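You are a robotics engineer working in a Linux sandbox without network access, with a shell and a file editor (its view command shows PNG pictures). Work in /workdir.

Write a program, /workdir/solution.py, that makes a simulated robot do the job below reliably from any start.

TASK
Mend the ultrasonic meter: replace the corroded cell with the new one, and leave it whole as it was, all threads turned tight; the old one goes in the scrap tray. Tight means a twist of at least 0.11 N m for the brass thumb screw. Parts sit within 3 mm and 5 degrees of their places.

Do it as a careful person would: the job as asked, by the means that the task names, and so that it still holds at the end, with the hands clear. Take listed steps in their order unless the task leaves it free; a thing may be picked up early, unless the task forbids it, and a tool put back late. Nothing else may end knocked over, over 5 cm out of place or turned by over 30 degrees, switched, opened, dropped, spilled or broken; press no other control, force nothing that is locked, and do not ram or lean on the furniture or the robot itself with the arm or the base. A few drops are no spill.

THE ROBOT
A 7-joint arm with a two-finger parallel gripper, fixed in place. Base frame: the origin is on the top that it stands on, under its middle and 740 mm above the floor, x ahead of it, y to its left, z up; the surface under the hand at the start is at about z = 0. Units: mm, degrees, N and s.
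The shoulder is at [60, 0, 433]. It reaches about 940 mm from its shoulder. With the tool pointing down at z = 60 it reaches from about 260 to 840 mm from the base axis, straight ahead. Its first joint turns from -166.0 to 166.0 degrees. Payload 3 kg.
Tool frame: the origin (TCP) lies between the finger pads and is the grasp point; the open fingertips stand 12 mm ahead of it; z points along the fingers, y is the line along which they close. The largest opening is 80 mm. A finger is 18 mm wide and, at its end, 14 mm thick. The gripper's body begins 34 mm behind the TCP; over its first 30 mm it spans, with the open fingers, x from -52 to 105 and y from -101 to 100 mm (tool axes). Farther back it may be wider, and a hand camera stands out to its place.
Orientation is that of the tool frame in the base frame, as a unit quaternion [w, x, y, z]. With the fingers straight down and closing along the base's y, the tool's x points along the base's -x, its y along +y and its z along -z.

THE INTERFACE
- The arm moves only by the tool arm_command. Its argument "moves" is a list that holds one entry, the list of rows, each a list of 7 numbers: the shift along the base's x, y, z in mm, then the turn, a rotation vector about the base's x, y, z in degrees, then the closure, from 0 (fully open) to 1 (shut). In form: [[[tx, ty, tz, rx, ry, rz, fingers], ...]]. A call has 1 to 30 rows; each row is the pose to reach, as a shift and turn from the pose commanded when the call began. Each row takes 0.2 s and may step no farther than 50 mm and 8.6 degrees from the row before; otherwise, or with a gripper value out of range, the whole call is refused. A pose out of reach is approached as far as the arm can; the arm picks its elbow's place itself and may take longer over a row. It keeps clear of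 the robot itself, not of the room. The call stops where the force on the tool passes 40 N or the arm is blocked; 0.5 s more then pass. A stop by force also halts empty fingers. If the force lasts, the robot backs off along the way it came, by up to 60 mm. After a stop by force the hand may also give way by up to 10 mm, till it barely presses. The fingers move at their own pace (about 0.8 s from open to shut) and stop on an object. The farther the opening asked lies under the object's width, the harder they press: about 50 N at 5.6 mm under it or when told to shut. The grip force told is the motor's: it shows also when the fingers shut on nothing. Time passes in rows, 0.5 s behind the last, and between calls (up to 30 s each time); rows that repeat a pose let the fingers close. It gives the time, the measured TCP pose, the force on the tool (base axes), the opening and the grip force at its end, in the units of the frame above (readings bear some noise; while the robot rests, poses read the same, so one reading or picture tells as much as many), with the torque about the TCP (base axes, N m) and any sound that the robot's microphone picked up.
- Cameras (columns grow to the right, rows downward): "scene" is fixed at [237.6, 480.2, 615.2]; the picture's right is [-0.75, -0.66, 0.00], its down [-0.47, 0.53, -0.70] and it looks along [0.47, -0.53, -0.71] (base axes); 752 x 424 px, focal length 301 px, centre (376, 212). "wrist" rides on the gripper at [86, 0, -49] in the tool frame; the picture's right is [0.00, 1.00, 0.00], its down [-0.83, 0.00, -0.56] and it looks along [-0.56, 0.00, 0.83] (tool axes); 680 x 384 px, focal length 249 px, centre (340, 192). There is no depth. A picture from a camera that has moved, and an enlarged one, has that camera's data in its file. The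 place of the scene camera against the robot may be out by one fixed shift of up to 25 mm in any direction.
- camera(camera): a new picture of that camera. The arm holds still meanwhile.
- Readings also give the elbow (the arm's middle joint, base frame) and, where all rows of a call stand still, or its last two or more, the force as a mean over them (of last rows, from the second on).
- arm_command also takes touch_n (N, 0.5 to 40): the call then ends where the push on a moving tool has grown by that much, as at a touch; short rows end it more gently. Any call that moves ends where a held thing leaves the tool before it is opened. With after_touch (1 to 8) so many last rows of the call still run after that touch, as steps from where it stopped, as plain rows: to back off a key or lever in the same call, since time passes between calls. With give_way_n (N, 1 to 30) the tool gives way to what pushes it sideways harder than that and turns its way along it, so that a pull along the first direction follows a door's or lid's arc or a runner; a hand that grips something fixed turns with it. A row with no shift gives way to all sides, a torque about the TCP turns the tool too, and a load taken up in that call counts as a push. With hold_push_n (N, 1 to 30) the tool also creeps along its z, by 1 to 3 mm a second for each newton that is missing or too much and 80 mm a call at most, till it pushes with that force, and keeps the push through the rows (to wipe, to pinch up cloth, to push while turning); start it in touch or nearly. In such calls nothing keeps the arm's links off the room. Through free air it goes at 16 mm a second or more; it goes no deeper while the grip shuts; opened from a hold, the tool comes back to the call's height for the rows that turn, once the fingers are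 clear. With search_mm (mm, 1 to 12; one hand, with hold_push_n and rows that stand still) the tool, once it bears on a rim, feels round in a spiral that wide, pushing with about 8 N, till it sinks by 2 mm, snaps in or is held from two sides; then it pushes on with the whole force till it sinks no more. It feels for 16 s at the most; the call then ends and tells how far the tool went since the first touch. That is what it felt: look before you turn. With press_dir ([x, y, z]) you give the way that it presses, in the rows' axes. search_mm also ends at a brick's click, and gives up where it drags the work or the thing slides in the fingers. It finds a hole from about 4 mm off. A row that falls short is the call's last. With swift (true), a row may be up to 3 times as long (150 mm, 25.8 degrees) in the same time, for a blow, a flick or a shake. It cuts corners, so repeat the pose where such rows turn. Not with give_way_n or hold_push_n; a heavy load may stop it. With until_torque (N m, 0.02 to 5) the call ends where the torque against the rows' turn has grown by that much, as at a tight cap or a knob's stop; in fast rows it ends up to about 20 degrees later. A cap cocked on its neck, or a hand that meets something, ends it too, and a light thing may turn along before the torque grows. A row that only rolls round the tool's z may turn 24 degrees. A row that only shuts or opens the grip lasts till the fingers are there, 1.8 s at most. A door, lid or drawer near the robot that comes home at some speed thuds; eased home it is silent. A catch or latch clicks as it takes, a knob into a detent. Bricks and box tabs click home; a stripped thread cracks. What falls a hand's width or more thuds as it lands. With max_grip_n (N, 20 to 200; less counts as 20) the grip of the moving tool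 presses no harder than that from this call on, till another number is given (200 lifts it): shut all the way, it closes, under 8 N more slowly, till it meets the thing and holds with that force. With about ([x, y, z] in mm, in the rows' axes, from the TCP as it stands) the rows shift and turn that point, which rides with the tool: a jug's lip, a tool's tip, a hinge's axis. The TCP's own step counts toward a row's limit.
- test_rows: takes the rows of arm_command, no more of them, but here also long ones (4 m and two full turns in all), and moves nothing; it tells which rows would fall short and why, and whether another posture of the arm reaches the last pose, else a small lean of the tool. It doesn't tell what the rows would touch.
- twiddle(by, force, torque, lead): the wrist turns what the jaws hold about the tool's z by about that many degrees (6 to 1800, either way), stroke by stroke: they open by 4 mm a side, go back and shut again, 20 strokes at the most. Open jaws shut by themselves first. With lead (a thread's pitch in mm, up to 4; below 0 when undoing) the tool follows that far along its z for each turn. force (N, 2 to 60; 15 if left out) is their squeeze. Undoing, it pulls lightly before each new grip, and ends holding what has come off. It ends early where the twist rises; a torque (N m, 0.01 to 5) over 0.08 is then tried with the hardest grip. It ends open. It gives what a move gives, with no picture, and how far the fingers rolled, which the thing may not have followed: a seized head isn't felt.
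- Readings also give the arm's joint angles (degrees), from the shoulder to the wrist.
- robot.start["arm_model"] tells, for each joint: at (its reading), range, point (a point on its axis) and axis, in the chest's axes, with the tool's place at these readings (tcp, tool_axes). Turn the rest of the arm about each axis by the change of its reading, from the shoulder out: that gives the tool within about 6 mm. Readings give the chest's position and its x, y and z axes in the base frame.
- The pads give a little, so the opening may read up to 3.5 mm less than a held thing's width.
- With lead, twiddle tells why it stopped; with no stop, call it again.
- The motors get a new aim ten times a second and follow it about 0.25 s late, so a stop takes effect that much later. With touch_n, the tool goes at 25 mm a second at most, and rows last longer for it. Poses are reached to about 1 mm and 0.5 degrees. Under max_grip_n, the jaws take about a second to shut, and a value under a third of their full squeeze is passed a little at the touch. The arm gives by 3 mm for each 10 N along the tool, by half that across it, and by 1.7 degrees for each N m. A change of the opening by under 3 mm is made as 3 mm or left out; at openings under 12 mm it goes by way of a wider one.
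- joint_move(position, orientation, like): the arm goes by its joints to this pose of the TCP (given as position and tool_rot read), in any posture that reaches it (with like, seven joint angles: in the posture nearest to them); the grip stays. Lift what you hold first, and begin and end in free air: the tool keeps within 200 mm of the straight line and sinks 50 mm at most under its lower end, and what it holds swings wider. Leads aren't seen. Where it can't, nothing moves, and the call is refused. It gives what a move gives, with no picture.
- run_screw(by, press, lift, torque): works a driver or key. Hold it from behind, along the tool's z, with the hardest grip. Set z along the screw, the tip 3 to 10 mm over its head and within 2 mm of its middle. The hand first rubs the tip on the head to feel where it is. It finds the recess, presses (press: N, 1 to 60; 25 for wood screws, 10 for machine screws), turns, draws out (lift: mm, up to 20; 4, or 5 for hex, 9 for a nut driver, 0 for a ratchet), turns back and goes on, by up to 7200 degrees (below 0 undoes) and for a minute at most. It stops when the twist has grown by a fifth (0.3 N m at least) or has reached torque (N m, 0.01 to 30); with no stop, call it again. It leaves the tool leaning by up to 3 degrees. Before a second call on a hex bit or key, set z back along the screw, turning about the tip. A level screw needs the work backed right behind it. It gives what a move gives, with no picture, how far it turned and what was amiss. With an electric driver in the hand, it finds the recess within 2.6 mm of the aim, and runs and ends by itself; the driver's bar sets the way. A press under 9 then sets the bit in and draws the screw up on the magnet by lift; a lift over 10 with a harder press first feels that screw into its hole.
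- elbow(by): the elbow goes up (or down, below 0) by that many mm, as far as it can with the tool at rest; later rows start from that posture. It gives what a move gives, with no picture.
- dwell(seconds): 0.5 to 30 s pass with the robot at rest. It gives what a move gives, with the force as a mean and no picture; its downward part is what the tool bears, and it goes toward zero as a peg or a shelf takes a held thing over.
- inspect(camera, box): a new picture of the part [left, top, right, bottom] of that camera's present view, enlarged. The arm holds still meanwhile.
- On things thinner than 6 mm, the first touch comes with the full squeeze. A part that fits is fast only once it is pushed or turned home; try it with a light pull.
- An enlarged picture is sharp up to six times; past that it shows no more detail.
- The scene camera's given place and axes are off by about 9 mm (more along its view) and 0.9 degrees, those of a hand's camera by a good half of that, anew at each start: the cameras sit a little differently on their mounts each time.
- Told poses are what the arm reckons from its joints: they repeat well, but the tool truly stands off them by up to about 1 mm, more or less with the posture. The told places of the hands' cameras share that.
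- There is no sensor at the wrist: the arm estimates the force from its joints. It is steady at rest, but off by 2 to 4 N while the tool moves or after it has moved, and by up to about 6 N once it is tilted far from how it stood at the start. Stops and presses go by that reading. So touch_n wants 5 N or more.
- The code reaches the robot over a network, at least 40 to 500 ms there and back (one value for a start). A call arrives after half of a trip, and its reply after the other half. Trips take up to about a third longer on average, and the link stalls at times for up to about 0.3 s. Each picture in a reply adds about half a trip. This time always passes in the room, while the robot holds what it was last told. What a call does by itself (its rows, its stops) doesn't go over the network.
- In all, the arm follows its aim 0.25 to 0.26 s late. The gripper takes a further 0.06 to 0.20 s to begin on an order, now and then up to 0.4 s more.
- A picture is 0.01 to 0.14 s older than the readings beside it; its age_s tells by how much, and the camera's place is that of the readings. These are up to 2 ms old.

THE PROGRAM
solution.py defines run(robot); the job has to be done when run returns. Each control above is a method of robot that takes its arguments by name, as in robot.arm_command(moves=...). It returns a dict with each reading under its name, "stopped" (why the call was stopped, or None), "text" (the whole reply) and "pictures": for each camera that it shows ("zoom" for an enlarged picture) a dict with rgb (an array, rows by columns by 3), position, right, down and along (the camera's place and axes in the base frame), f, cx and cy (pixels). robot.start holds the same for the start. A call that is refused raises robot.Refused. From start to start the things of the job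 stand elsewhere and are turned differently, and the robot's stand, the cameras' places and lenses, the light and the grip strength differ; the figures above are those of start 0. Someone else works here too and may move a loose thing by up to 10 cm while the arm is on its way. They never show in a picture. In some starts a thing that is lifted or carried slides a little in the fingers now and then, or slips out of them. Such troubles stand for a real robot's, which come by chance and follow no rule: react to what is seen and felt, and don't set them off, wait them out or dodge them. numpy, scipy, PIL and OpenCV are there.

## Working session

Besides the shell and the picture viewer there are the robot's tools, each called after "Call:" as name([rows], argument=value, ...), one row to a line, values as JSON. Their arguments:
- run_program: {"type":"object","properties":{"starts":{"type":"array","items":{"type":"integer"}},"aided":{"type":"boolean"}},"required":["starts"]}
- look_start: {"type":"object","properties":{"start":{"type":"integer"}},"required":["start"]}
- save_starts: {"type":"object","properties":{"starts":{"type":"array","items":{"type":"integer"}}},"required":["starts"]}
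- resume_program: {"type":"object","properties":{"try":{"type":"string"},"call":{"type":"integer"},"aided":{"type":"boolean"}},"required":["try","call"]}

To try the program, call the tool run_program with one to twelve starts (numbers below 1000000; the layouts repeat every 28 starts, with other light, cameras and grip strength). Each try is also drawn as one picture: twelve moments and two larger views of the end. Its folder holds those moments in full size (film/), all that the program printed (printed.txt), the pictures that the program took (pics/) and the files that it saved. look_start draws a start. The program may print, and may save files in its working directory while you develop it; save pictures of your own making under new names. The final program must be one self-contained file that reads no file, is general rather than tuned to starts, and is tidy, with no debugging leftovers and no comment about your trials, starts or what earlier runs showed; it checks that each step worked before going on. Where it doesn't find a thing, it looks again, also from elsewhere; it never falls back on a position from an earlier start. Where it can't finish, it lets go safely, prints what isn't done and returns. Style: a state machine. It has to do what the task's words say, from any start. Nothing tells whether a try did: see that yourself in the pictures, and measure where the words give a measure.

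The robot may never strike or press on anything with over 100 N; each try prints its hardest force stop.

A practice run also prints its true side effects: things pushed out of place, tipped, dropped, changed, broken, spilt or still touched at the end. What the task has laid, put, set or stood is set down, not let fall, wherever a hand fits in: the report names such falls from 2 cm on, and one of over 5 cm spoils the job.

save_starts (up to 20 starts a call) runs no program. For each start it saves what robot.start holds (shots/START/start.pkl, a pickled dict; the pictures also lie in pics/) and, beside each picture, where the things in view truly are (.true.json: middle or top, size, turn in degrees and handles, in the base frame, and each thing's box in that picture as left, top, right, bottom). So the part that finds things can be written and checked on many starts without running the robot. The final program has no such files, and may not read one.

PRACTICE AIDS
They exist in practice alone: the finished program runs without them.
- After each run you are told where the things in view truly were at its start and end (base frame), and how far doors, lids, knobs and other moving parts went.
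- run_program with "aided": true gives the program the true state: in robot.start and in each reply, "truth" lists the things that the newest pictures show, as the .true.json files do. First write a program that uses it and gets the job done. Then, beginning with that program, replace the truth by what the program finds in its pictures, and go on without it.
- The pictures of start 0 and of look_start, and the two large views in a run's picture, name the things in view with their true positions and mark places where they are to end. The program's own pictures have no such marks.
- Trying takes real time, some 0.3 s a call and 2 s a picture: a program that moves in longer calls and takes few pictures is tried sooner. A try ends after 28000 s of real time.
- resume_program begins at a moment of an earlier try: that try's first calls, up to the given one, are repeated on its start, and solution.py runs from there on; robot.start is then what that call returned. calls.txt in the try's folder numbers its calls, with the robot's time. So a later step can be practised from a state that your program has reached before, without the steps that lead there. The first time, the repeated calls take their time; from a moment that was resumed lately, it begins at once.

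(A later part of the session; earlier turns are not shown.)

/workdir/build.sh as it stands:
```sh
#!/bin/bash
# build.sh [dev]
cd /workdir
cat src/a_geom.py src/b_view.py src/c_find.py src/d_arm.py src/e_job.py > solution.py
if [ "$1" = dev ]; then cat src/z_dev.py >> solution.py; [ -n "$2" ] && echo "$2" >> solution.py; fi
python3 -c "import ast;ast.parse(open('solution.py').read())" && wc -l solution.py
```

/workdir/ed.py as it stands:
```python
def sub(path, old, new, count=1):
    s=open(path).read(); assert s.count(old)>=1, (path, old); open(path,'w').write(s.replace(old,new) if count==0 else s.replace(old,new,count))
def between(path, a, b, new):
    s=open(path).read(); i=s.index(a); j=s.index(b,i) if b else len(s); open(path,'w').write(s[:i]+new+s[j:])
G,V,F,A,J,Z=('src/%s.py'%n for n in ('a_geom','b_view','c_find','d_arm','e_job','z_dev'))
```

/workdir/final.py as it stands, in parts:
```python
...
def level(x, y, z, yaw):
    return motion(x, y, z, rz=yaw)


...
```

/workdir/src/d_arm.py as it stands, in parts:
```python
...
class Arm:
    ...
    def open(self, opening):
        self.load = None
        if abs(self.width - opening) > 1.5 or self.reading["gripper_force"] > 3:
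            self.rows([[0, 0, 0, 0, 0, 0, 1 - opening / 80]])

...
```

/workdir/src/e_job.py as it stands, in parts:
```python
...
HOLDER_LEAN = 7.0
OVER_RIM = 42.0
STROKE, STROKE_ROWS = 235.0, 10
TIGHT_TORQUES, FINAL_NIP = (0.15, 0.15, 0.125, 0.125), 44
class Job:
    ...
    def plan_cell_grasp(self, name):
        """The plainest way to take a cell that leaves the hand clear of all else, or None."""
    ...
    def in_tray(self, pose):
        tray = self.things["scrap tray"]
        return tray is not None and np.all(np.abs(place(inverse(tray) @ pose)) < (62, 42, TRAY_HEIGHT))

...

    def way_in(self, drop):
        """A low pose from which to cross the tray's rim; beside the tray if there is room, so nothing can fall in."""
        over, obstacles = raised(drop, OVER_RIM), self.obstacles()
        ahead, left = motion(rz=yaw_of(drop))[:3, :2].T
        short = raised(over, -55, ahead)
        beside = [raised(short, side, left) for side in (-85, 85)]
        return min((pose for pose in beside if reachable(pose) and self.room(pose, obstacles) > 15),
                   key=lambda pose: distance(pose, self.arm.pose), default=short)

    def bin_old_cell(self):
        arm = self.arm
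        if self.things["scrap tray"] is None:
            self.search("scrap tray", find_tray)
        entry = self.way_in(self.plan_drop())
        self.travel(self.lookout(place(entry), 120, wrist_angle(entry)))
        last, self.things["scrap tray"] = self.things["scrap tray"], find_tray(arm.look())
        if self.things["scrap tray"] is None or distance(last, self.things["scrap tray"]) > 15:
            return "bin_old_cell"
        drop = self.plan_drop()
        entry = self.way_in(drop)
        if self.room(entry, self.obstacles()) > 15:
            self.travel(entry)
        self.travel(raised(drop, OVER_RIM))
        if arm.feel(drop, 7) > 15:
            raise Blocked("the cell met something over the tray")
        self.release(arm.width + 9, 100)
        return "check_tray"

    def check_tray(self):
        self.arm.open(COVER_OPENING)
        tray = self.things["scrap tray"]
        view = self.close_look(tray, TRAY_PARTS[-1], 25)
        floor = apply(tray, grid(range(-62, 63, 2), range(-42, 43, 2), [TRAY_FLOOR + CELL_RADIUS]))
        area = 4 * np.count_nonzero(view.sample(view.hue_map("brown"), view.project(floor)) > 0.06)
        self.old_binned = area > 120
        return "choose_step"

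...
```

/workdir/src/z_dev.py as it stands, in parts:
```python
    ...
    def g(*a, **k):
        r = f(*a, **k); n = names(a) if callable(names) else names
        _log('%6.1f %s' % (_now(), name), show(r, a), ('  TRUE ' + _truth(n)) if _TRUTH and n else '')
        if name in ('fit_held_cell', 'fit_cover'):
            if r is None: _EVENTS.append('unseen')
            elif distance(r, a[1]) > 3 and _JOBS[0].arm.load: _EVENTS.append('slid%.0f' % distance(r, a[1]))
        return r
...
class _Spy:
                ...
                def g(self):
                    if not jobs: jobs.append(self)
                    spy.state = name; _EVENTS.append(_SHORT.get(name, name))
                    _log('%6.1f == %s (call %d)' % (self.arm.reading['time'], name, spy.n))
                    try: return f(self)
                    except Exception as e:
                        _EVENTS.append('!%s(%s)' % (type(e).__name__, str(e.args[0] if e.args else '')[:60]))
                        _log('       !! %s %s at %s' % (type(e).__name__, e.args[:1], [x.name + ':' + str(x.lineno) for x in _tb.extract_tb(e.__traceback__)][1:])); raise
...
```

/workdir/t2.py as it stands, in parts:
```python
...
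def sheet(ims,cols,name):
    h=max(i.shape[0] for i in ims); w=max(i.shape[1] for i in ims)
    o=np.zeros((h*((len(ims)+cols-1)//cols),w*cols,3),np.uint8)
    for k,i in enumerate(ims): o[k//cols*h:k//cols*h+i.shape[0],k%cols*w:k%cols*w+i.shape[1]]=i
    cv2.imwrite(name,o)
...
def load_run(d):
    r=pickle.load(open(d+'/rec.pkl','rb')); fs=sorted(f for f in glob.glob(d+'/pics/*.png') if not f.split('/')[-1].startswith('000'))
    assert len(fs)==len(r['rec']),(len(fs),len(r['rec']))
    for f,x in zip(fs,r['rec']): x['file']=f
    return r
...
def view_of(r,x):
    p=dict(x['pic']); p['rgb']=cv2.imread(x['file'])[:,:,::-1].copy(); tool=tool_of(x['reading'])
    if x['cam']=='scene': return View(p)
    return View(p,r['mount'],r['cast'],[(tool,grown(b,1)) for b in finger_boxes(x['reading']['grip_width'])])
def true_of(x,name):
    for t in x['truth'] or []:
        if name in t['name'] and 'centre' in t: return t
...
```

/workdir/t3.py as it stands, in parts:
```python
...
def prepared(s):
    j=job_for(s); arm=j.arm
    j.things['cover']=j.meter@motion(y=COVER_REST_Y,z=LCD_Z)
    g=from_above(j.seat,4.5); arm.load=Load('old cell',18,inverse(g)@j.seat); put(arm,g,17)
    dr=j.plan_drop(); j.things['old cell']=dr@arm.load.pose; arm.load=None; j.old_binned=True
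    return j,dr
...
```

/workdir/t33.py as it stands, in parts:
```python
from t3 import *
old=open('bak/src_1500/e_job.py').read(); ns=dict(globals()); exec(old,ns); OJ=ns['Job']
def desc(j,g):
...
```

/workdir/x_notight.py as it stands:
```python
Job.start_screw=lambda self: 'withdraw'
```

```bash
cd /workdir && python3 - <<'EOF'
from ed import *
old=open('bak/src_1500/e_job.py').read()
body=old[old.index('    def bin_old_cell('):old.index('    def check_tray(')]
between(J,'    def way_in(','    def check_tray(',body)
sub(J,"OVER_RIM = 42.0\n","")
EOF
diff bak/src_1500/e_job.py src/e_job.py; cat > t34.py <<'EOF'
from t3 import *
import random
random.seed(1)
for s in (0,5,8,17,23,13):
    j,_=prepared(s); T=j.things['scrap tray']; out=''
    for x,y,a in [(0,0,0),(0,31,0),(20,31,0),(35,31,0),(35,0,0),(-35,-22,0),(51,0,90),(51,15,90),(30,15,90),(-45,5,55),(30,20,30),(0,25,15)]:
        j.things['old cell']=T@level(x,y,13,a); g=j.plan_cell_grasp('old cell')
        out+=' | %d,%d,%d %s'%(x,y,a,'-' if g is None else 'c%.0f/%d'%(g.cost,g.opening))
    print(s,out)
EOF
python3 t34.py
```

```text
78c78
<         self.misses = 0  # close looks that showed no cell
---
>         self.misses = 0  # close looks that showed no cell, or no room at it
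478,480c478,483
<     def grasp_risk(self, tool, opening, obstacles):
<         """A cost for little room on the way down to a grasp, and for a pose that has failed before."""
<         hand, wrist = pack(hand_solids(raised(tool, 3), opening, 0)), pack(wrist_solids(tool))
---
>     def grasp_risk(self, cell, grasp, obstacles):
>         """A cost for little room on the way down, for shoving the cell into things, and for having failed before."""
>         tool = cell @ grasp.tool
>         hand, wrist = pack(hand_solids(raised(tool, 3), grasp.opening, 0)), pack(wrist_solids(tool))
>         before, after = (min(gap(pack([(raised(upright(pose), 2), CELL_BOX)]), obstacles), 0)
>                          for pose in (cell, tool @ grasp.in_hand))
482c485,486
<         return 3 * max(3 - gap(hand, obstacles), 0) + max(40 - gap(wrist, obstacles), 0) / 2 + 15 * failures
---
>         return (3 * max(3 - gap(hand, obstacles), 0) + max(40 - gap(wrist, obstacles), 0) / 2
>                 + 3 * max(before - after, 0) + 15 * failures)
492c496
<                 cost = grasp.cost + wrist_strain(tool) + self.grasp_risk(tool, grasp.opening, obstacles)
---
>                 cost = grasp.cost + wrist_strain(tool) + self.grasp_risk(cell, grasp, obstacles)
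507,508c511,512
<         if name == "old cell" and self.in_tray(rough):
<             return "check_tray"
---
>         if name == "old cell" and self.in_tray(rough) and (grasp is None or self.snags or self.misses):
>             return "check_tray"  # a cell that has fallen in is set down afresh only where the fingers get at it
525c529,530
<             if distance(cell, self.things["cover"]) < 190:
---
>             self.misses += 1
>             if distance(cell, self.things["cover"]) < 190 and not self.in_tray(cell):
0  | 0,0,0 c4/34 | 0,31,0 c16/66 | 20,31,0 - | 35,31,0 - | 35,0,0 c4/34 | -35,-22,0 - | 51,0,90 - | 51,15,90 - | 30,15,90 c14/25 | -45,5,55 - | 30,20,30 c23/25 | 0,25,15 c22/72
5  | 0,0,0 c4/34 | 0,31,0 c16/66 | 20,31,0 - | 35,31,0 - | 35,0,0 c4/34 | -35,-22,0 - | 51,0,90 - | 51,15,90 - | 30,15,90 c14/25 | -45,5,55 - | 30,20,30 c23/25 | 0,25,15 c22/72
8  | 0,0,0 c4/34 | 0,31,0 c16/66 | 20,31,0 - | 35,31,0 - | 35,0,0 c4/34 | -35,-22,0 - | 51,0,90 - | 51,15,90 - | 30,15,90 c14/25 | -45,5,55 - | 30,20,30 c23/25 | 0,25,15 c22/72
17  | 0,0,0 c16/66 | 0,31,0 c16/66 | 20,31,0 - | 35,31,0 - | 35,0,0 c12/40 | -35,-22,0 - | 51,0,90 - | 51,15,90 - | 30,15,90 c14/25 | -45,5,55 - | 30,20,30 c23/25 | 0,25,15 c22/72
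23  | 0,0,0 c10/40 | 0,31,0 c16/66 | 20,31,0 - | 35,31,0 - | 35,0,0 c12/34 | -35,-22,0 - | 51,0,90 - | 51,15,90 - | 30,15,90 c14/25 | -45,5,55 - | 30,20,30 c23/25 | 0,25,15 c22/72
13  | 0,0,0 c6/34 | 0,31,0 c31/66 | 20,31,0 - | 35,31,0 - | 35,0,0 c4/34 | -35,-22,0 - | 51,0,90 - | 51,15,90 - | 30,15,90 - | -45,5,55 - | 30,20,30 c23/25 | 0,25,15 c31/72
```

```bash
cd /workdir && ./build.sh dev "$(cat x_notight.py; echo "import random,os; _R=random.Random(os.urandom(8)); _FAULTS={'old cell':[_R.randrange(21,32)],'new cell':[_R.randrange(4,26),_R.randrange(4,20)]}")"
```

```text
1832 solution.py
```

Call:
run_program(starts=[2012,2013,2014,2015,2016,2017,2018,2019,2020,2021,2022,2023], aided=true)

```text
start 2012: the program ran to its end; ended at 373 s after 196 calls; force stops 0; side effects: none; picture: runs/074_start2012/film.png
truly, at the start (base frame, mm): white battery cover middle [246.0, 518.0, 92.0], turned -135.0 degrees; new cell middle [317.0, 670.0, 9.0], turned 46.0 degrees; brass thumb screw middle [277.0, 549.0, 97.0], turned -135.0 degrees; brass thumb screw middle [215.0, 486.0, 97.0], turned -135.0 degrees; scrap tray top [495.0, 594.0, 4.0], turned 45.0 degrees; leaflet middle [375.0, 227.0, 133.0], turned -138.0 degrees; scrap tray middle [495.0, 594.0, 15.0], turned -135.0 degrees
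truly, at the end (base frame, mm): white battery cover middle [246.0, 518.0, 92.0], turned -135.0 degrees; brass thumb screw middle [277.0, 549.0, 101.0], turned 58.0 degrees; brass thumb screw middle [215.0, 486.0, 101.0], turned 59.0 degrees; corroded cell middle [498.0, 625.0, 13.0], turned -51.0 degrees; scrap tray top [495.0, 594.0, 4.0], turned 45.0 degrees; leaflet middle [375.0, 227.0, 133.0], turned -138.0 degrees; scrap tray middle [495.0, 594.0, 15.0], turned -135.0 degrees
L S u u fC pC pull bin [drop old cell] !Dropped(old cell) BACK fc fc ct fc ins [drop new cell] !Dropped(new cell) BACK fc ins [drop new cell] !Dropped(new cell) BACK fc ins cc fC sC s W | lean -5..120 mast 202

start 2013: the program ran to its end; ended at 384 s after 188 calls; force stops 0; side effects: none; picture: runs/074_start2013/film.png
truly, at the start (base frame, mm): white battery cover middle [540.0, 242.0, 92.0], turned 180.0 degrees; new cell middle [400.0, 177.0, 9.0], turned 45.0 degrees; brass thumb screw middle [584.0, 242.0, 97.0], turned -180.0 degrees; brass thumb screw middle [496.0, 242.0, 97.0], turned -180.0 degrees; scrap tray top [770.0, 120.0, 4.0], turned 0.0 degrees; leaflet middle [460.0, -15.0, 133.0], turned 178.0 degrees
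truly, at the end (base frame, mm): white battery cover middle [540.0, 242.0, 92.0], turned -180.0 degrees; brass thumb screw middle [584.0, 242.0, 101.0], turned 11.0 degrees; brass thumb screw middle [496.0, 242.0, 101.0], turned 12.0 degrees; corroded cell middle [771.0, 156.0, 13.0], turned 176.0 degrees; scrap tray top [770.0, 120.0, 4.0], turned 0.0 degrees; leaflet middle [460.0, -15.0, 133.0], turned 178.0 degrees; scrap tray middle [770.0, 120.0, 15.0], turned -180.0 degrees
L S [elbow 33>33] [elbow 77>58] u u fC pC pull bin [drop old cell] !Dropped(old cell) BACK fc ct fc ins [drop new cell] !Dropped(new cell) BACK fc ins [drop new cell] !Dropped(new cell) BACK fc ins cc fC sC s W | lean -25..89 mast 317

start 2014: the program ran to its end; ended at 382 s after 198 calls; force stops 0; side effects: sv cell old was dropped, not set down; picture: runs/074_start2014/film.png
truly, at the start (base frame, mm): white battery cover middle [588.0, -175.0, 92.0], turned 135.0 degrees; new cell middle [419.0, 32.0, 11.0], turned -103.0 degrees; brass thumb screw middle [620.0, -206.0, 97.0], turned 135.0 degrees; brass thumb screw middle [557.0, -144.0, 97.0], turned 135.0 degrees; scrap tray top [665.0, -424.0, 4.0], turned -45.0 degrees; leaflet middle [311.0, -308.0, 133.0], turned 138.0 degrees
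truly, at the end (base frame, mm): white battery cover middle [589.0, -176.0, 92.0], turned 135.0 degrees; brass thumb screw middle [620.0, -206.0, 101.0], turned -29.0 degrees; brass thumb screw middle [557.0, -144.0, 101.0], turned -31.0 degrees; corroded cell middle [665.0, -423.0, 13.0], turned -46.0 degrees; scrap tray top [665.0, -423.0, 4.0], turned -45.0 degrees; leaflet middle [311.0, -308.0, 133.0], turned 138.0 degrees; scrap tray middle [665.0, -423.0, 15.0], turned 135.0 degrees
L S [elbow 40>40] [elbow 80>61] u u fC pC pull bin [drop old cell] !Dropped(old cell) BACK fc bin ct fc ins [drop new cell] !Dropped(new cell) BACK fc ins [drop new cell] !Dropped(new cell) BACK fc ins cc fC sC s W | lean -15..153 mast 312

start 2015: the program ran to its end; ended at 413 s after 211 calls; force stops 0; side effects: none; picture: runs/074_start2015/film.png
truly, at the start (base frame, mm): white battery cover middle [540.0, 242.0, 92.0], turned 180.0 degrees; new cell middle [386.0, 216.0, 12.0], turned 95.0 degrees; brass thumb screw middle [584.0, 242.0, 97.0], turned -180.0 degrees; brass thumb screw middle [496.0, 242.0, 97.0], turned -180.0 degrees; scrap tray top [770.0, 120.0, 4.0], turned 0.0 degrees
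truly, at the end (base frame, mm): white battery cover middle [541.0, 242.0, 92.0], turned -180.0 degrees; brass thumb screw middle [584.0, 242.0, 101.0], turned 15.0 degrees; brass thumb screw middle [496.0, 242.0, 101.0], turned 14.0 degrees; corroded cell middle [769.0, 121.0, 13.0], turned 136.0 degrees; scrap tray top [770.0, 120.0, 4.0], turned 0.0 degrees; leaflet middle [590.0, -79.0, 133.0], turned -174.0 degrees; scrap tray middle [770.0, 120.0, 15.0], turned -180.0 degrees
L S [elbow 39>39] [elbow 82>64] u u fC pC pull bin [drop old cell] !Dropped(old cell) BACK fc fc bin ct fc ins [drop new cell] !Dropped(new cell) BACK fc ins [drop new cell] !Dropped(new cell) BACK fc ins cc fC sC s W | lean -21..112 mast 349

start 2016: the program ran to its end; ended at 362 s after 185 calls; force stops 0; side effects: sv cell old was dropped, not set down; picture: runs/074_start2016/film.png
truly, at the start (base frame, mm): white battery cover middle [540.0, 192.0, 92.0], turned 180.0 degrees; new cell middle [378.0, 320.0, 9.0], turned -49.0 degrees; brass thumb screw middle [584.0, 192.0, 97.0], turned -180.0 degrees; brass thumb screw middle [496.0, 192.0, 97.0], turned -180.0 degrees; scrap tray top [770.0, 70.0, 4.0], turned 0.0 degrees; leaflet middle [461.0, -140.0, 133.0], turned 178.0 degrees
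truly, at the end (base frame, mm): white battery cover middle [540.0, 192.0, 92.0], turned 180.0 degrees; brass thumb screw middle [584.0, 192.0, 101.0], turned 15.0 degrees; brass thumb screw middle [496.0, 192.0, 101.0], turned 11.0 degrees; corroded cell middle [783.0, 62.0, 13.0], turned 179.0 degrees; scrap tray top [770.0, 70.0, 4.0], turned 0.0 degrees; scrap tray middle [770.0, 70.0, 15.0], turned 180.0 degrees; leaflet middle [461.0, -140.0, 133.0], turned 178.0 degrees
L S [elbow 44>44] [elbow 90>69] u u fC pC pull bin [drop old cell] !Dropped(old cell) BACK fc ct fc ins [drop new cell] !Dropped(new cell) BACK fc ins [drop new cell] !Dropped(new cell) BACK fc ins cc fC sC s W | lean -16..113 mast 312

start 2017: the program ran to its end; ended at 382 s after 199 calls; force stops 0; side effects: none; picture: runs/074_start2017/film.png
truly, at the start (base frame, mm): white battery cover middle [540.0, 292.0, 92.0], turned 180.0 degrees; new cell middle [358.0, 452.0, 9.0], turned 149.0 degrees; brass thumb screw middle [584.0, 292.0, 97.0], turned -180.0 degrees; brass thumb screw middle [496.0, 292.0, 97.0], turned -180.0 degrees; scrap tray top [770.0, 170.0, 4.0], turned 0.0 degrees; leaflet middle [514.0, -52.0, 133.0], turned -176.0 degrees; scrap tray middle [770.0, 170.0, 15.0], turned 180.0 degrees
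truly, at the end (base frame, mm): white battery cover middle [540.0, 292.0, 92.0], turned -180.0 degrees; brass thumb screw middle [584.0, 292.0, 101.0], turned 11.0 degrees; brass thumb screw middle [496.0, 292.0, 101.0], turned 12.0 degrees; corroded cell middle [768.0, 169.0, 13.0], turned 180.0 degrees; scrap tray top [770.0, 170.0, 4.0], turned 0.0 degrees; scrap tray middle [770.0, 170.0, 15.0], turned -180.0 degrees; leaflet middle [514.0, -52.0, 133.0], turned -176.0 degrees
L S u u fC pC pull bin [drop old cell] !Dropped(old cell) BACK fc bin ct fc ins [drop new cell] !Dropped(new cell) BACK fc ins [drop new cell] !Dropped(new cell) BACK fc ins cc fC sC s W | lean -62..72 mast 336

start 2018: the program ran to its end; ended at 362 s after 202 calls; force stops 0; side effects: none; picture: runs/074_start2018/film.png
truly, at the start (base frame, mm): white battery cover middle [540.0, 292.0, 92.0], turned 180.0 degrees; new cell middle [341.0, 415.0, 9.0], turned -106.0 degrees; brass thumb screw middle [584.0, 292.0, 97.0], turned -180.0 degrees; brass thumb screw middle [496.0, 292.0, 97.0], turned -180.0 degrees
truly, at the end (base frame, mm): white battery cover middle [540.0, 292.0, 92.0], turned 180.0 degrees; brass thumb screw middle [584.0, 292.0, 101.0], turned 14.0 degrees; brass thumb screw middle [496.0, 292.0, 101.0], turned 13.0 degrees; corroded cell middle [769.0, 170.0, 13.0], turned -180.0 degrees; scrap tray top [770.0, 170.0, 4.0], turned 0.0 degrees; leaflet middle [508.0, -28.0, 133.0], turned -172.0 degrees; scrap tray middle [770.0, 170.0, 15.0], turned -180.0 degrees
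L S [elbow 53>53] [elbow 101>49] u u fC pC pull bin [drop old cell] !Dropped(old cell) BACK fc bin ct fc ins [drop new cell] !Dropped(new cell) BACK fc ins [drop new cell] !Dropped(new cell) BACK fc ins cc fC sC s W | lean -14..77 mast 318

start 2019: the program ran to its end; ended at 391 s after 182 calls; force stops 0; side effects: sv cell old was dropped, not set down; picture: runs/074_start2019/film.png
truly, at the start (base frame, mm): white battery cover middle [490.0, 192.0, 92.0], turned 180.0 degrees; new cell middle [326.0, 258.0, 9.0], turned 14.0 degrees; brass thumb screw middle [534.0, 192.0, 97.0], turned -180.0 degrees; brass thumb screw middle [446.0, 192.0, 97.0], turned -180.0 degrees; scrap tray top [720.0, 70.0, 4.0], turned 0.0 degrees; leaflet middle [439.0, -116.0, 133.0], turned -175.0 degrees
truly, at the end (base frame, mm): white battery cover middle [490.0, 192.0, 92.0], turned -180.0 degrees; brass thumb screw middle [534.0, 192.0, 101.0], turned 11.0 degrees; brass thumb screw middle [446.0, 192.0, 101.0], turned 13.0 degrees; corroded cell middle [715.0, 35.0, 13.0], turned -178.0 degrees; scrap tray top [720.0, 70.0, 4.0], turned 0.0 degrees; leaflet middle [439.0, -116.0, 133.0], turned -175.0 degrees; scrap tray middle [720.0, 70.0, 15.0], turned -180.0 degrees
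L S u u fC pC pull bin [drop old cell] !Dropped(old cell) BACK fc ct fc ins [drop new cell] !Dropped(new cell) BACK fc ins [drop new cell] !Dropped(new cell) BACK fc ins cc fC sC s W | lean -71..52 mast 249

start 2020: the program ran to its end; ended at 378 s after 199 calls; force stops 0; side effects: none; picture: runs/074_start2020/film.png
truly, at the start (base frame, mm): white battery cover middle [458.0, 235.0, 92.0], turned -135.0 degrees; new cell middle [250.0, 278.0, 9.0], turned 114.0 degrees; brass thumb screw middle [489.0, 266.0, 97.0], turned -135.0 degrees; brass thumb screw middle [427.0, 204.0, 97.0], turned -135.0 degrees; scrap tray top [707.0, 311.0, 4.0], turned 45.0 degrees; leaflet middle [703.0, 11.0, 133.0], turned -139.0 degrees; scrap tray middle [707.0, 311.0, 15.0], turned -135.0 degrees
truly, at the end (base frame, mm): white battery cover middle [458.0, 234.0, 92.0], turned -135.0 degrees; brass thumb screw middle [489.0, 266.0, 101.0], turned 58.0 degrees; brass thumb screw middle [427.0, 204.0, 101.0], turned 54.0 degrees; corroded cell middle [707.0, 311.0, 13.0], turned -136.0 degrees; scrap tray top [707.0, 311.0, 4.0], turned 45.0 degrees; scrap tray middle [707.0, 311.0, 15.0], turned -135.0 degrees; leaflet middle [703.0, 11.0, 133.0], turned -139.0 degrees
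L S [elbow 34>34] [elbow 66>37] u u fC pC pull bin [drop old cell] !Dropped(old cell) BACK fc bin ct fc ins [drop new cell] !Dropped(new cell) BACK fc ins [drop new cell] !Dropped(new cell) BACK fc ins cc fC sC s W | lean -125..97 mast 199

start 2021: the program ran to its end; ended at 396 s after 221 calls; force stops 0; side effects: sv cell old was dropped, not set down; picture: runs/074_start2021/film.png
truly, at the start (base frame, mm): white battery cover middle [440.0, 292.0, 92.0], turned 180.0 degrees; new cell middle [250.0, 325.0, 11.0], turned -118.0 degrees; brass thumb screw middle [484.0, 292.0, 97.0], turned -180.0 degrees; brass thumb screw middle [396.0, 292.0, 97.0], turned -180.0 degrees; scrap tray top [670.0, 170.0, 4.0], turned 0.0 degrees; leaflet middle [507.0, -43.0, 133.0], turned -177.0 degrees; scrap tray middle [670.0, 170.0, 15.0], turned 180.0 degrees
truly, at the end (base frame, mm): white battery cover middle [440.0, 292.0, 92.0], turned 180.0 degrees; brass thumb screw middle [484.0, 292.0, 101.0], turned 14.0 degrees; brass thumb screw middle [396.0, 292.0, 101.0], turned 15.0 degrees; corroded cell middle [703.0, 183.0, 13.0], turned 178.0 degrees; scrap tray top [670.0, 170.0, 4.0], turned 0.0 degrees; scrap tray middle [670.0, 170.0, 15.0], turned 180.0 degrees; leaflet middle [507.0, -43.0, 133.0], turned -177.0 degrees
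L S u u fC pC pull bin [drop old cell] !Dropped(old cell) BACK fc ct fc ins !Dropped(new cell) BACK fc [drop new cell] !Dropped(new cell) BACK fc ins [drop new cell] !Dropped(new cell) BACK fc ins !Dropped(new cell) BACK fc ins !Dropped(new cell) BACK fc ins cc fC sC s W | lean -64..144 mast 293

start 2022: the program ran to its end; ended at 371 s after 184 calls; force stops 0; side effects: none; picture: runs/074_start2022/film.png
truly, at the start (base frame, mm): white battery cover middle [105.0, 588.0, 92.0], turned -135.0 degrees; new cell middle [3.0, 472.0, 13.0], turned 16.0 degrees; brass thumb screw middle [136.0, 619.0, 97.0], turned -135.0 degrees; brass thumb screw middle [74.0, 557.0, 97.0], turned -135.0 degrees; scrap tray top [354.0, 664.0, 4.0], turned 45.0 degrees
truly, at the end (base frame, mm): white battery cover middle [146.0, 548.0, 98.0], turned -135.0 degrees; new cell middle [69.0, 614.0, 25.0], turned 165.0 degrees; brass thumb screw middle [177.0, 578.0, 108.0], turned 65.0 degrees; corroded cell middle [352.0, 663.0, 13.0], turned -135.0 degrees; scrap tray top [354.0, 664.0, 4.0], turned 45.0 degrees; leaflet middle [409.0, 417.0, 133.0], turned -131.0 degrees; scrap tray middle [354.0, 664.0, 15.0], turned -135.0 degrees
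Stopped: the new cell was not found. Not done: the new cell is not in the meter; the cover is not on the meter; the thumb screws are not tight.
L S u u fC pC pull bin [drop old cell] !Dropped(old cell) BACK fc bin ct fc ins [drop new cell] !Dropped(new cell) BACK fc ins [drop new cell] !Dropped(new cell) BACK fc !Unfinished(the new cell was not found) | lean -90..75 mast 156

start 2023: the program ran to its end; ended at 463 s after 234 calls; force stops 0; side effects: sv cell old was dropped, not set down; picture: runs/074_start2023/film.png
truly, at the start (base frame, mm): white battery cover middle [105.0, 588.0, 92.0], turned -135.0 degrees; new cell middle [111.0, 457.0, 9.0], turned -146.0 degrees; brass thumb screw middle [137.0, 619.0, 97.0], turned -135.0 degrees; brass thumb screw middle [74.0, 557.0, 97.0], turned -135.0 degrees; scrap tray top [354.0, 664.0, 4.0], turned 45.0 degrees; leaflet middle [232.0, 378.0, 133.0], turned -131.0 degrees; scrap tray middle [354.0, 664.0, 15.0], turned -135.0 degrees
truly, at the end (base frame, mm): white battery cover middle [105.0, 588.0, 92.0], turned -135.0 degrees; brass thumb screw middle [137.0, 619.0, 101.0], turned 63.0 degrees; brass thumb screw middle [74.0, 557.0, 101.0], turned 62.0 degrees; corroded cell middle [348.0, 672.0, 13.0], turned -135.0 degrees; scrap tray top [354.0, 665.0, 4.0], turned 45.0 degrees; leaflet middle [232.0, 378.0, 133.0], turned -131.0 degrees; scrap tray middle [354.0, 665.0, 15.0], turned -135.0 degrees
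L S u u fC pC pull bin [drop old cell] !Dropped(old cell) BACK fc bin ct fc !Blocked(the fingers find no room at the new cell) BACK fC pC fc ins lay_cell_down [drop new cell] !Dropped(new cell) BACK fc ins [drop new cell] !Dropped(new cell) BACK fc ins cc fC sC s W | lean -108..65 mast 190
```

```bash
cd /workdir && for s in 2014 2023 2016 2021 2019 2013 2012 2017 2018; do echo "## $s"; sed -n '/== bin_old_cell/,/== check_tray/p' runs/074_start$s/log.txt | cut -c1-200 | grep -v "fit_cover\|!! Dr\|== back" | head -16; done
```

```text
## 2014
 234.0 == bin_old_cell (call 104)
     DROP old cell [645.6, -417.8, 119.8]
 242.5 == fetch_cell (call 108)
 244.1 find_cell (652.4 -391.9 12.5 y46.2 p1.5 r0.0)   TRUE oded cell [652.0, -391.0, 13.0] y46.0 t67
 244.1 plan_cell_grasp (652.4 -391.9 12.5 y46.2 p1.5 r0.0) cost 16.0 op 25 w 18 tool (656.2 -390.3 21.5 y-133.8 p-1.5 r10.0)   TRUE oded cell [652.0, -391.0, 13.0] y46.0 t67
 249.6 find_cell (651.2 -392.2 13.9 y46.5 p0.4 r0.0)   TRUE oded cell [652.0, -391.0, 13.0] y46.0 t67
 249.6 plan_cell_grasp (651.6 -391.9 13.2 y46.5 p1.2 r0.0) cost 14.0 op 25 w 18 tool (652.6 -393.1 22.1 y-133.5 p-1.2 r10.0)   TRUE oded cell [652.0, -391.0, 13.0] y46.0 t67
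 257.0 == bin_old_cell (call 117)
 261.2 find_tray (663.3 -422.1 0.0 y134.5 p-0.0 r-0.0)   TRUE crap tray [665.0, -423.0, 15.0] y135.0 t0
 269.1 == check_tray (call 123)
## 2023
 224.5 == bin_old_cell (call 103)
 228.4 find_tray (353.9 663.7 0.0 y44.7 p-0.0 r-0.0)   TRUE crap tray [354.0, 664.0, 15.0] y-135.0 t0
     DROP old cell [337.3, 653.4, 199.1]
 234.7 == fetch_cell (call 109)
 236.1 find_cell (347.3 646.8 10.7 y-177.6 p0.1 r0.0)   TRUE oded cell [348.0, 646.0, 13.0] y-177.0 t13
 236.1 plan_cell_grasp (347.3 646.8 10.7 y-177.6 p0.1 r0.0) cost 47.0 op 58 w 50 tool (346.9 656.0 25.1 y92.4 p-12.0 r-0.1)   TRUE oded cell [348.0, 646.0, 13.0] y-177.0 t13
 246.6 find_cell (348.5 647.9 13.8 y-175.8 p-0.8 r0.0)   TRUE oded cell [348.0, 646.0, 13.0] y-177.0 t13
 246.6 plan_cell_grasp (348.5 647.8 13.7 y-176.5 p-0.3 r0.0) cost 41.0 op 58 w 50 tool (347.9 655.7 22.2 y93.4 p-12.0 r0.3)   TRUE oded cell [348.0, 646.0, 13.0] y-177.0 t13
 257.8 == bin_old_cell (call 118)
 272.2 find_tray (354.5 665.9 0.0 y44.9 p-0.0 r-0.0)   TRUE crap tray [354.0, 665.0, 15.0] y-135.0 t0
 279.8 == check_tray (call 126)
## 2016
 234.4 == bin_old_cell (call 104)
     DROP old cell [776.7, 67.6, 119.7]
 242.8 == fetch_cell (call 108)
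 244.3 find_cell (783.0 61.3 10.6 y178.3 p-0.5 r-0.0)   TRUE oded cell [783.0, 62.0, 13.0] y179.0 t16
 244.3 plan_cell_grasp (783.0 61.3 10.6 y178.3 p-0.5 r-0.0) none   TRUE oded cell [783.0, 62.0, 13.0] y179.0 t16
 244.3 == check_tray (call 110)
## 2021
 215.3 == bin_old_cell (call 102)
     DROP old cell [723.1, 170.5, 120.0]
 223.4 == fetch_cell (call 106)
 224.8 find_cell (705.2 185.0 10.8 y177.2 p-6.8 r0.0)   TRUE oded cell [703.0, 183.0, 13.0] y178.0 t27
 224.8 plan_cell_grasp (705.2 185.0 10.8 y177.2 p-6.8 r0.0) none   TRUE oded cell [703.0, 183.0, 13.0] y178.0 t27
 224.8 == check_tray (call 108)
## 2019
 246.1 == bin_old_cell (call 102)
     DROP old cell [742.5, 96.0, 132.0]
 254.7 == fetch_cell (call 106)
 256.4 find_cell (716.1 35.3 10.3 y-175.2 p-3.3 r0.1)   TRUE oded cell [715.0, 35.0, 13.0] y-178.0 t159
 256.4 plan_cell_grasp (716.1 35.3 10.3 y-175.2 p-3.3 r0.1) none   TRUE oded cell [715.0, 35.0, 13.0] y-178.0 t159
 256.4 == check_tray (call 108)
## 2013
 241.7 == bin_old_cell (call 104)
 246.5 find_tray (769.3 120.1 0.0 y180.0 p-0.0 r-0.0)   TRUE crap tray [770.0, 120.0, 15.0] y180.0 t0
     DROP old cell [769.6, 120.4, 42.5]
 254.7 == fetch_cell (call 111)
 256.3 find_cell (772.5 156.7 11.2 y175.8 p-0.7 r-0.1)   TRUE oded cell [771.0, 156.0, 13.0] y176.0 t137
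 256.3 plan_cell_grasp (772.5 156.7 11.2 y175.8 p-0.7 r-0.1) none   TRUE oded cell [771.0, 156.0, 13.0] y176.0 t137
 256.3 == check_tray (call 113)
## 2012
 225.8 == bin_old_cell (call 102)
 230.3 find_tray (495.1 591.3 0.0 y45.3 p0.0 r0.0)   TRUE crap tray [495.0, 594.0, 15.0] y-135.0 t0
     DROP old cell [494.9, 591.6, 42.0]
 237.9 == fetch_cell (call 109)
 239.3 find_cell (517.5 574.4 10.7 y-130.0 p-0.1 r-0.0)   TRUE oded cell [515.0, 575.0, 13.0] y-130.0 t162
 239.3 plan_cell_grasp (517.5 574.4 10.7 y-130.0 p-0.1 r-0.0) cost 31.0 op 66 w 50 tool (512.9 578.2 17.7 y-40.0 p-0.0 r-0.1)   TRUE oded cell [515.0, 575.0, 13.0] y-130.0 t162
 245.7 find_cell None   TRUE oded cell [498.0, 625.0, 13.0] y-51.0 t30
 245.7 == fetch_cell (call 114)
 247.4 find_cell (498.6 623.7 11.1 y-51.1 p0.9 r0.0)   TRUE oded cell [498.0, 625.0, 13.0] y-51.0 t30
 247.4 plan_cell_grasp (498.6 623.7 11.1 y-51.1 p0.9 r0.0) cost 13.0 op 50 w 18 tool (491.7 613.2 17.1 y-51.1 p0.9 r-0.0)   TRUE oded cell [498.0, 625.0, 13.0] y-51.0 t30
 247.4 == check_tray (call 116)
## 2017
 231.4 == bin_old_cell (call 102)
 236.1 find_tray (768.9 169.2 0.0 y0.1 p0.0 r0.0)   TRUE crap tray [770.0, 170.0, 15.0] y180.0 t0
     DROP old cell [769.1, 169.6, 45.8]
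 243.8 == fetch_cell (call 109)
 245.4 find_cell (769.0 168.0 11.2 y179.1 p-0.3 r-0.0)   TRUE oded cell [768.0, 169.0, 13.0] y180.0 t12
 245.4 plan_cell_grasp (769.0 168.0 11.2 y179.1 p-0.3 r-0.0) cost 6.0 op 34 w 18 tool (768.9 168.0 17.2 y179.1 p-0.3 r0.0)   TRUE oded cell [768.0, 169.0, 13.0] y180.0 t12
 248.1 find_cell (768.0 168.3 13.1 y180.0 p-0.0 r-0.0)   TRUE oded cell [768.0, 169.0, 13.0] y180.0 t12
 248.1 plan_cell_grasp (768.2 168.3 12.9 y179.8 p-0.2 r0.0) cost 4.5 op 34 w 18 tool (768.2 168.3 17.4 y179.8 p-0.2 r0.0)   TRUE oded cell [768.0, 169.0, 13.0] y180.0 t12
 255.7 == bin_old_cell (call 117)
 257.6 find_tray (769.0 169.1 0.0 y-179.9 p-0.0 r-0.0)   TRUE crap tray [770.0, 170.0, 15.0] y-180.0 t0
 265.6 == check_tray (call 123)
## 2018
 223.6 == bin_old_cell (call 104)
 228.1 find_tray (767.2 170.6 0.0 y-179.8 p-0.0 r-0.0)   TRUE crap tray [770.0, 170.0, 15.0] y180.0 t0
     DROP old cell [766.8, 170.9, 44.2]
 235.1 == fetch_cell (call 111)
 236.5 find_cell (767.6 173.4 11.3 y179.6 p-1.1 r0.0)   TRUE oded cell [768.0, 173.0, 13.0] y-180.0 t5
 236.5 plan_cell_grasp (767.6 173.4 11.3 y179.6 p-1.1 r0.0) cost 7.0 op 25 w 18 tool (767.5 173.4 17.3 y179.6 p-1.1 r-0.0)   TRUE oded cell [768.0, 173.0, 13.0] y-180.0 t5
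 239.8 find_cell (766.9 174.0 12.8 y-179.8 p-0.2 r0.0)   TRUE oded cell [768.0, 173.0, 13.0] y-180.0 t5
 239.8 plan_cell_grasp (767.0 173.9 12.6 y-179.8 p-0.4 r0.0) cost 5.5 op 25 w 18 tool (767.0 173.9 17.1 y-179.8 p-0.4 r0.0)   TRUE oded cell [768.0, 173.0, 13.0] y-180.0 t5
 246.1 == bin_old_cell (call 120)
 247.8 find_tray (767.5 170.6 0.0 y-179.6 p-0.0 r-0.0)   TRUE crap tray [770.0, 170.0, 15.0] y-180.0 t0
 254.8 == check_tray (call 126)
```

```bash
cd /workdir && python3 - <<'EOF'
from ed import *
sub(J,'''        if name == "old cell" and self.in_tray(rough) and (grasp is None or self.snags or self.misses):
            return "check_tray"  # a cell that has fallen in is set down afresh only where the fingers get at it
''','''        if name == "old cell" and self.in_tray(rough):
            return "check_tray"
''')
sub(J,' < 190 and not self.in_tray(cell):',' < 190:')
EOF
python3 - <<'EOF'
from t2 import *
r=load_run('runs/074_start2022')
xs=[x for x in r['rec'] if x['state']=='fetch_cell'][-16:]
ims=[]
for x in xs[:6]:
    v=view_of(r,x); t=true_of(x,'new cell'); print(x['file'],t and (t['centre'],t['yaw'],t.get('tilt')))
    ims.append(v.rgb[:,:,::-1].copy())
sheet(ims,2,'pics/t.png')
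EOF
grep -n "DROP" runs/074_start2022/log.txt; grep -h "TRUE new cell\|TRUE oded" runs/0{38,47,73,74}_start*/log.txt | grep -o "cell \[[^]]*\]" | awk '{print $4}' | sort | uniq -c
```

```text
runs/074_start2022/pics/174_zoom.png ([25.0, 532.0, 21.0], -146.0, 157)
runs/074_start2022/pics/185_wrist.png ([69.0, 614.0, 25.0], 165.0, 90)
runs/074_start2022/pics/187_wrist.png ([69.0, 614.0, 25.0], 165.0, 90)
runs/074_start2022/pics/190_wrist.png ([69.0, 614.0, 25.0], 165.0, 90)
runs/074_start2022/pics/192_wrist.png ([69.0, 614.0, 25.0], 165.0, 90)
runs/074_start2022/pics/194_wrist.png ([69.0, 614.0, 25.0], 165.0, 90)
25:     DROP old cell [353.3, 663.5, 59.9]
42:     DROP new cell [14.1, 494.5, 136.9]
51:     DROP new cell [75.2, 622.8, 130.8]
     27 11.0]
      2 111.0]
     29 112.0]
      6 113.0]
     10 12.0]
      4 124.0]
     52 125.0]
     23 126.0]
      1 127.0]
    141 13.0]
      4 15.0]
      8 21.0]
     15 25.0]
    445 9.0]
     57 91.0]
     24 93.0]
     26 97.0]
     24 98.0]
```

View /workdir/pics/t.png

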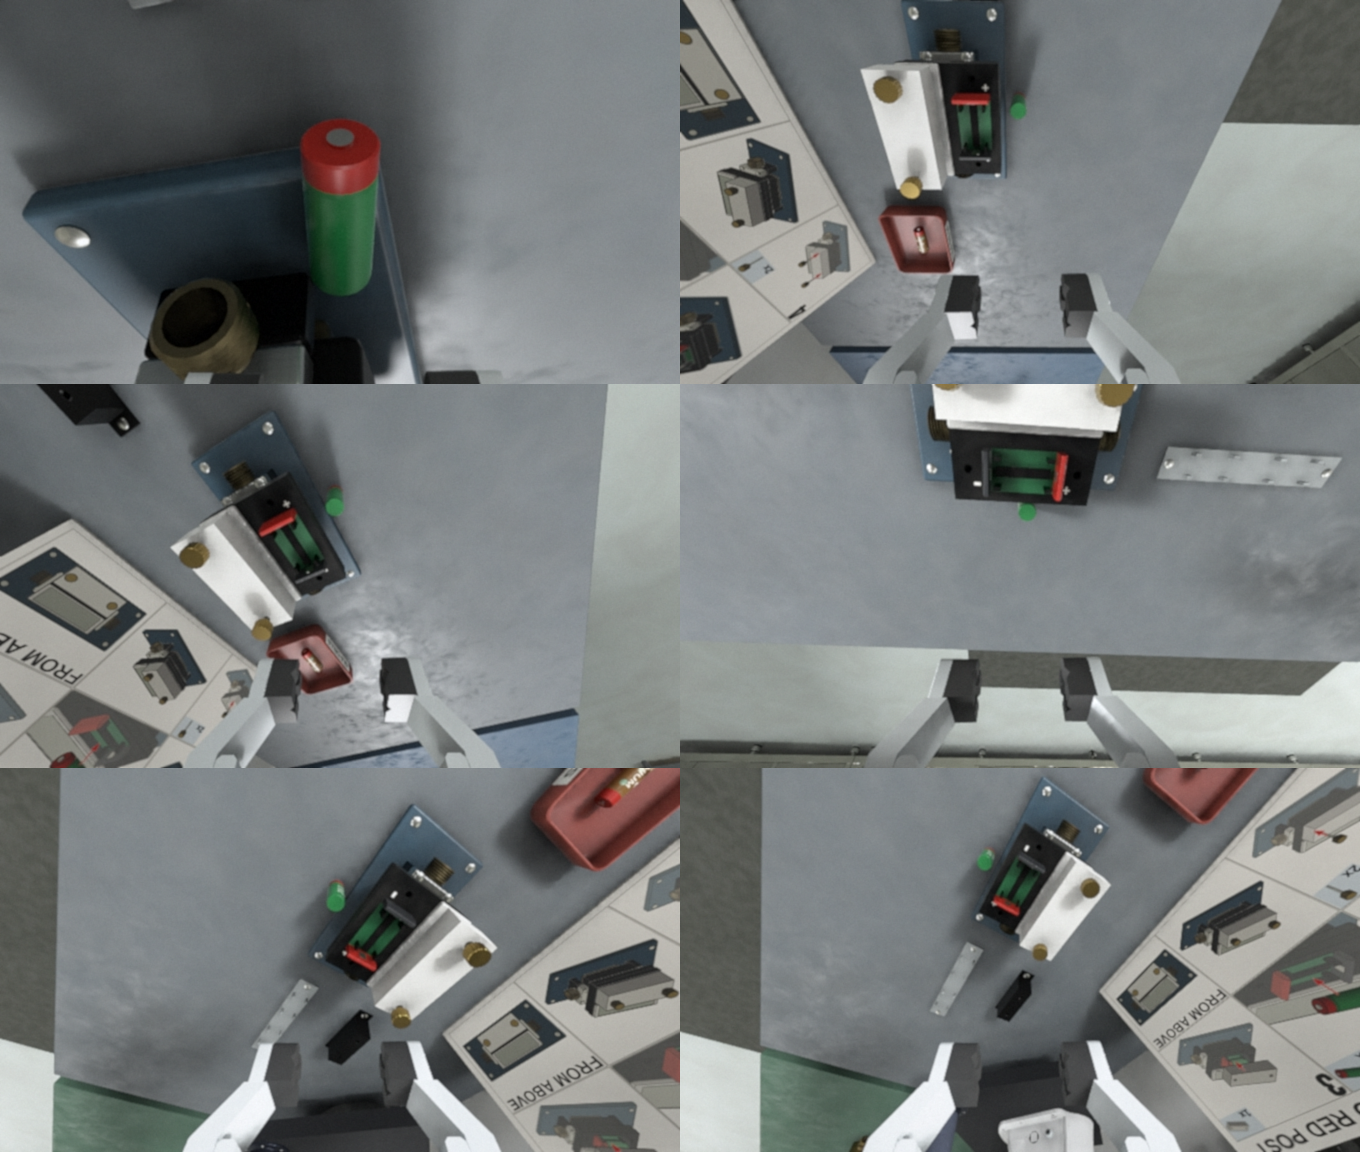

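```bash
cd /workdir && ./build.sh && awk 'length>120{print FILENAME": "FNR": "length}' solution.py; python3 -m pyflakes solution.py 2>&1 | head; grep -n "print(\|open(\|truth\|pickle" solution.py | grep -v "arm.open\|def open\|self.arm.open"; grep -n "#" solution.py | grep -v "# ---" ; md5sum solution.py; cp solution.py bak/cand_1605.py; mkdir -p bak/src_1605; cp src/*.py bak/src_1605/
```

```text
1726 solution.py
python3.13: No module named pyflakes
1726:        print(f"Stopped: {reason}. Not done: {'; '.join(job.left_to_do()) or 'the hand is not back'}.")
39:# Boxes are (x0, x1, y0, y1, z0, z1).
42:METER_PARTS = [(-57, 57, -24, 68, 0, DECK_Z), (-57, 57, 28, 68, DECK_Z, LCD_Z),  # case, display
43:               (-65, 65, -1, 51, 0, 58), (-79, 79, 10, 40, 20, 52), METER_PLATE]  # clamp, pipe
44:CELL_HOLDER = [(-31, -25.5, -16, 16, DECK_Z, 100), (25.5, 31, -16, 16, DECK_Z, 100),  # posts
45:               (-23, -17, -13, 13, DECK_Z, 96), (17, 23, -13, 13, DECK_Z, 96)]  # clips
56:# The robot: its slab and mast in the base frame, its hand in the tool frame.
77:DOWN = np.diag([1.0, -1.0, -1.0, 1.0])  # frame @ DOWN is the tool pointing down, its camera on the frame's +x side
745:    rests = [(0, head_z, (6, 6, 0.2, 0.2, 0.2, 5))]  # roll, the heads' height over the ground, slack
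866:        self.aim = self.pose  # the commanded pose, from which rows count
951:        if distance(self.pose, self.aim) > 1.5:  # in free air the tool stands where it is commanded
1030:# opening, shift across the cell, turn about the upright, lean about the cell's axis, cost
1035:# opening, shift along the cell, turn about the upright, cost
1089:        self.things = dict.fromkeys(SHAPES)  # where each loose thing last was
1091:        self.cover_state = "on"  # or "parked", "astray", "in the way"
1093:        self.misses = 0  # close looks that showed no cell, or no room at it
1094:        self.snags = []  # tool poses at which a cell could not be taken
1700:# Each state, and how often it may be entered before the job is given up.
1709:    setbacks = (Blocked, robot.Refused, ValueError, cv2.error)  # the last two come from fits that break down
9003f7173d0baf211042792d5de38006  solution.py
```

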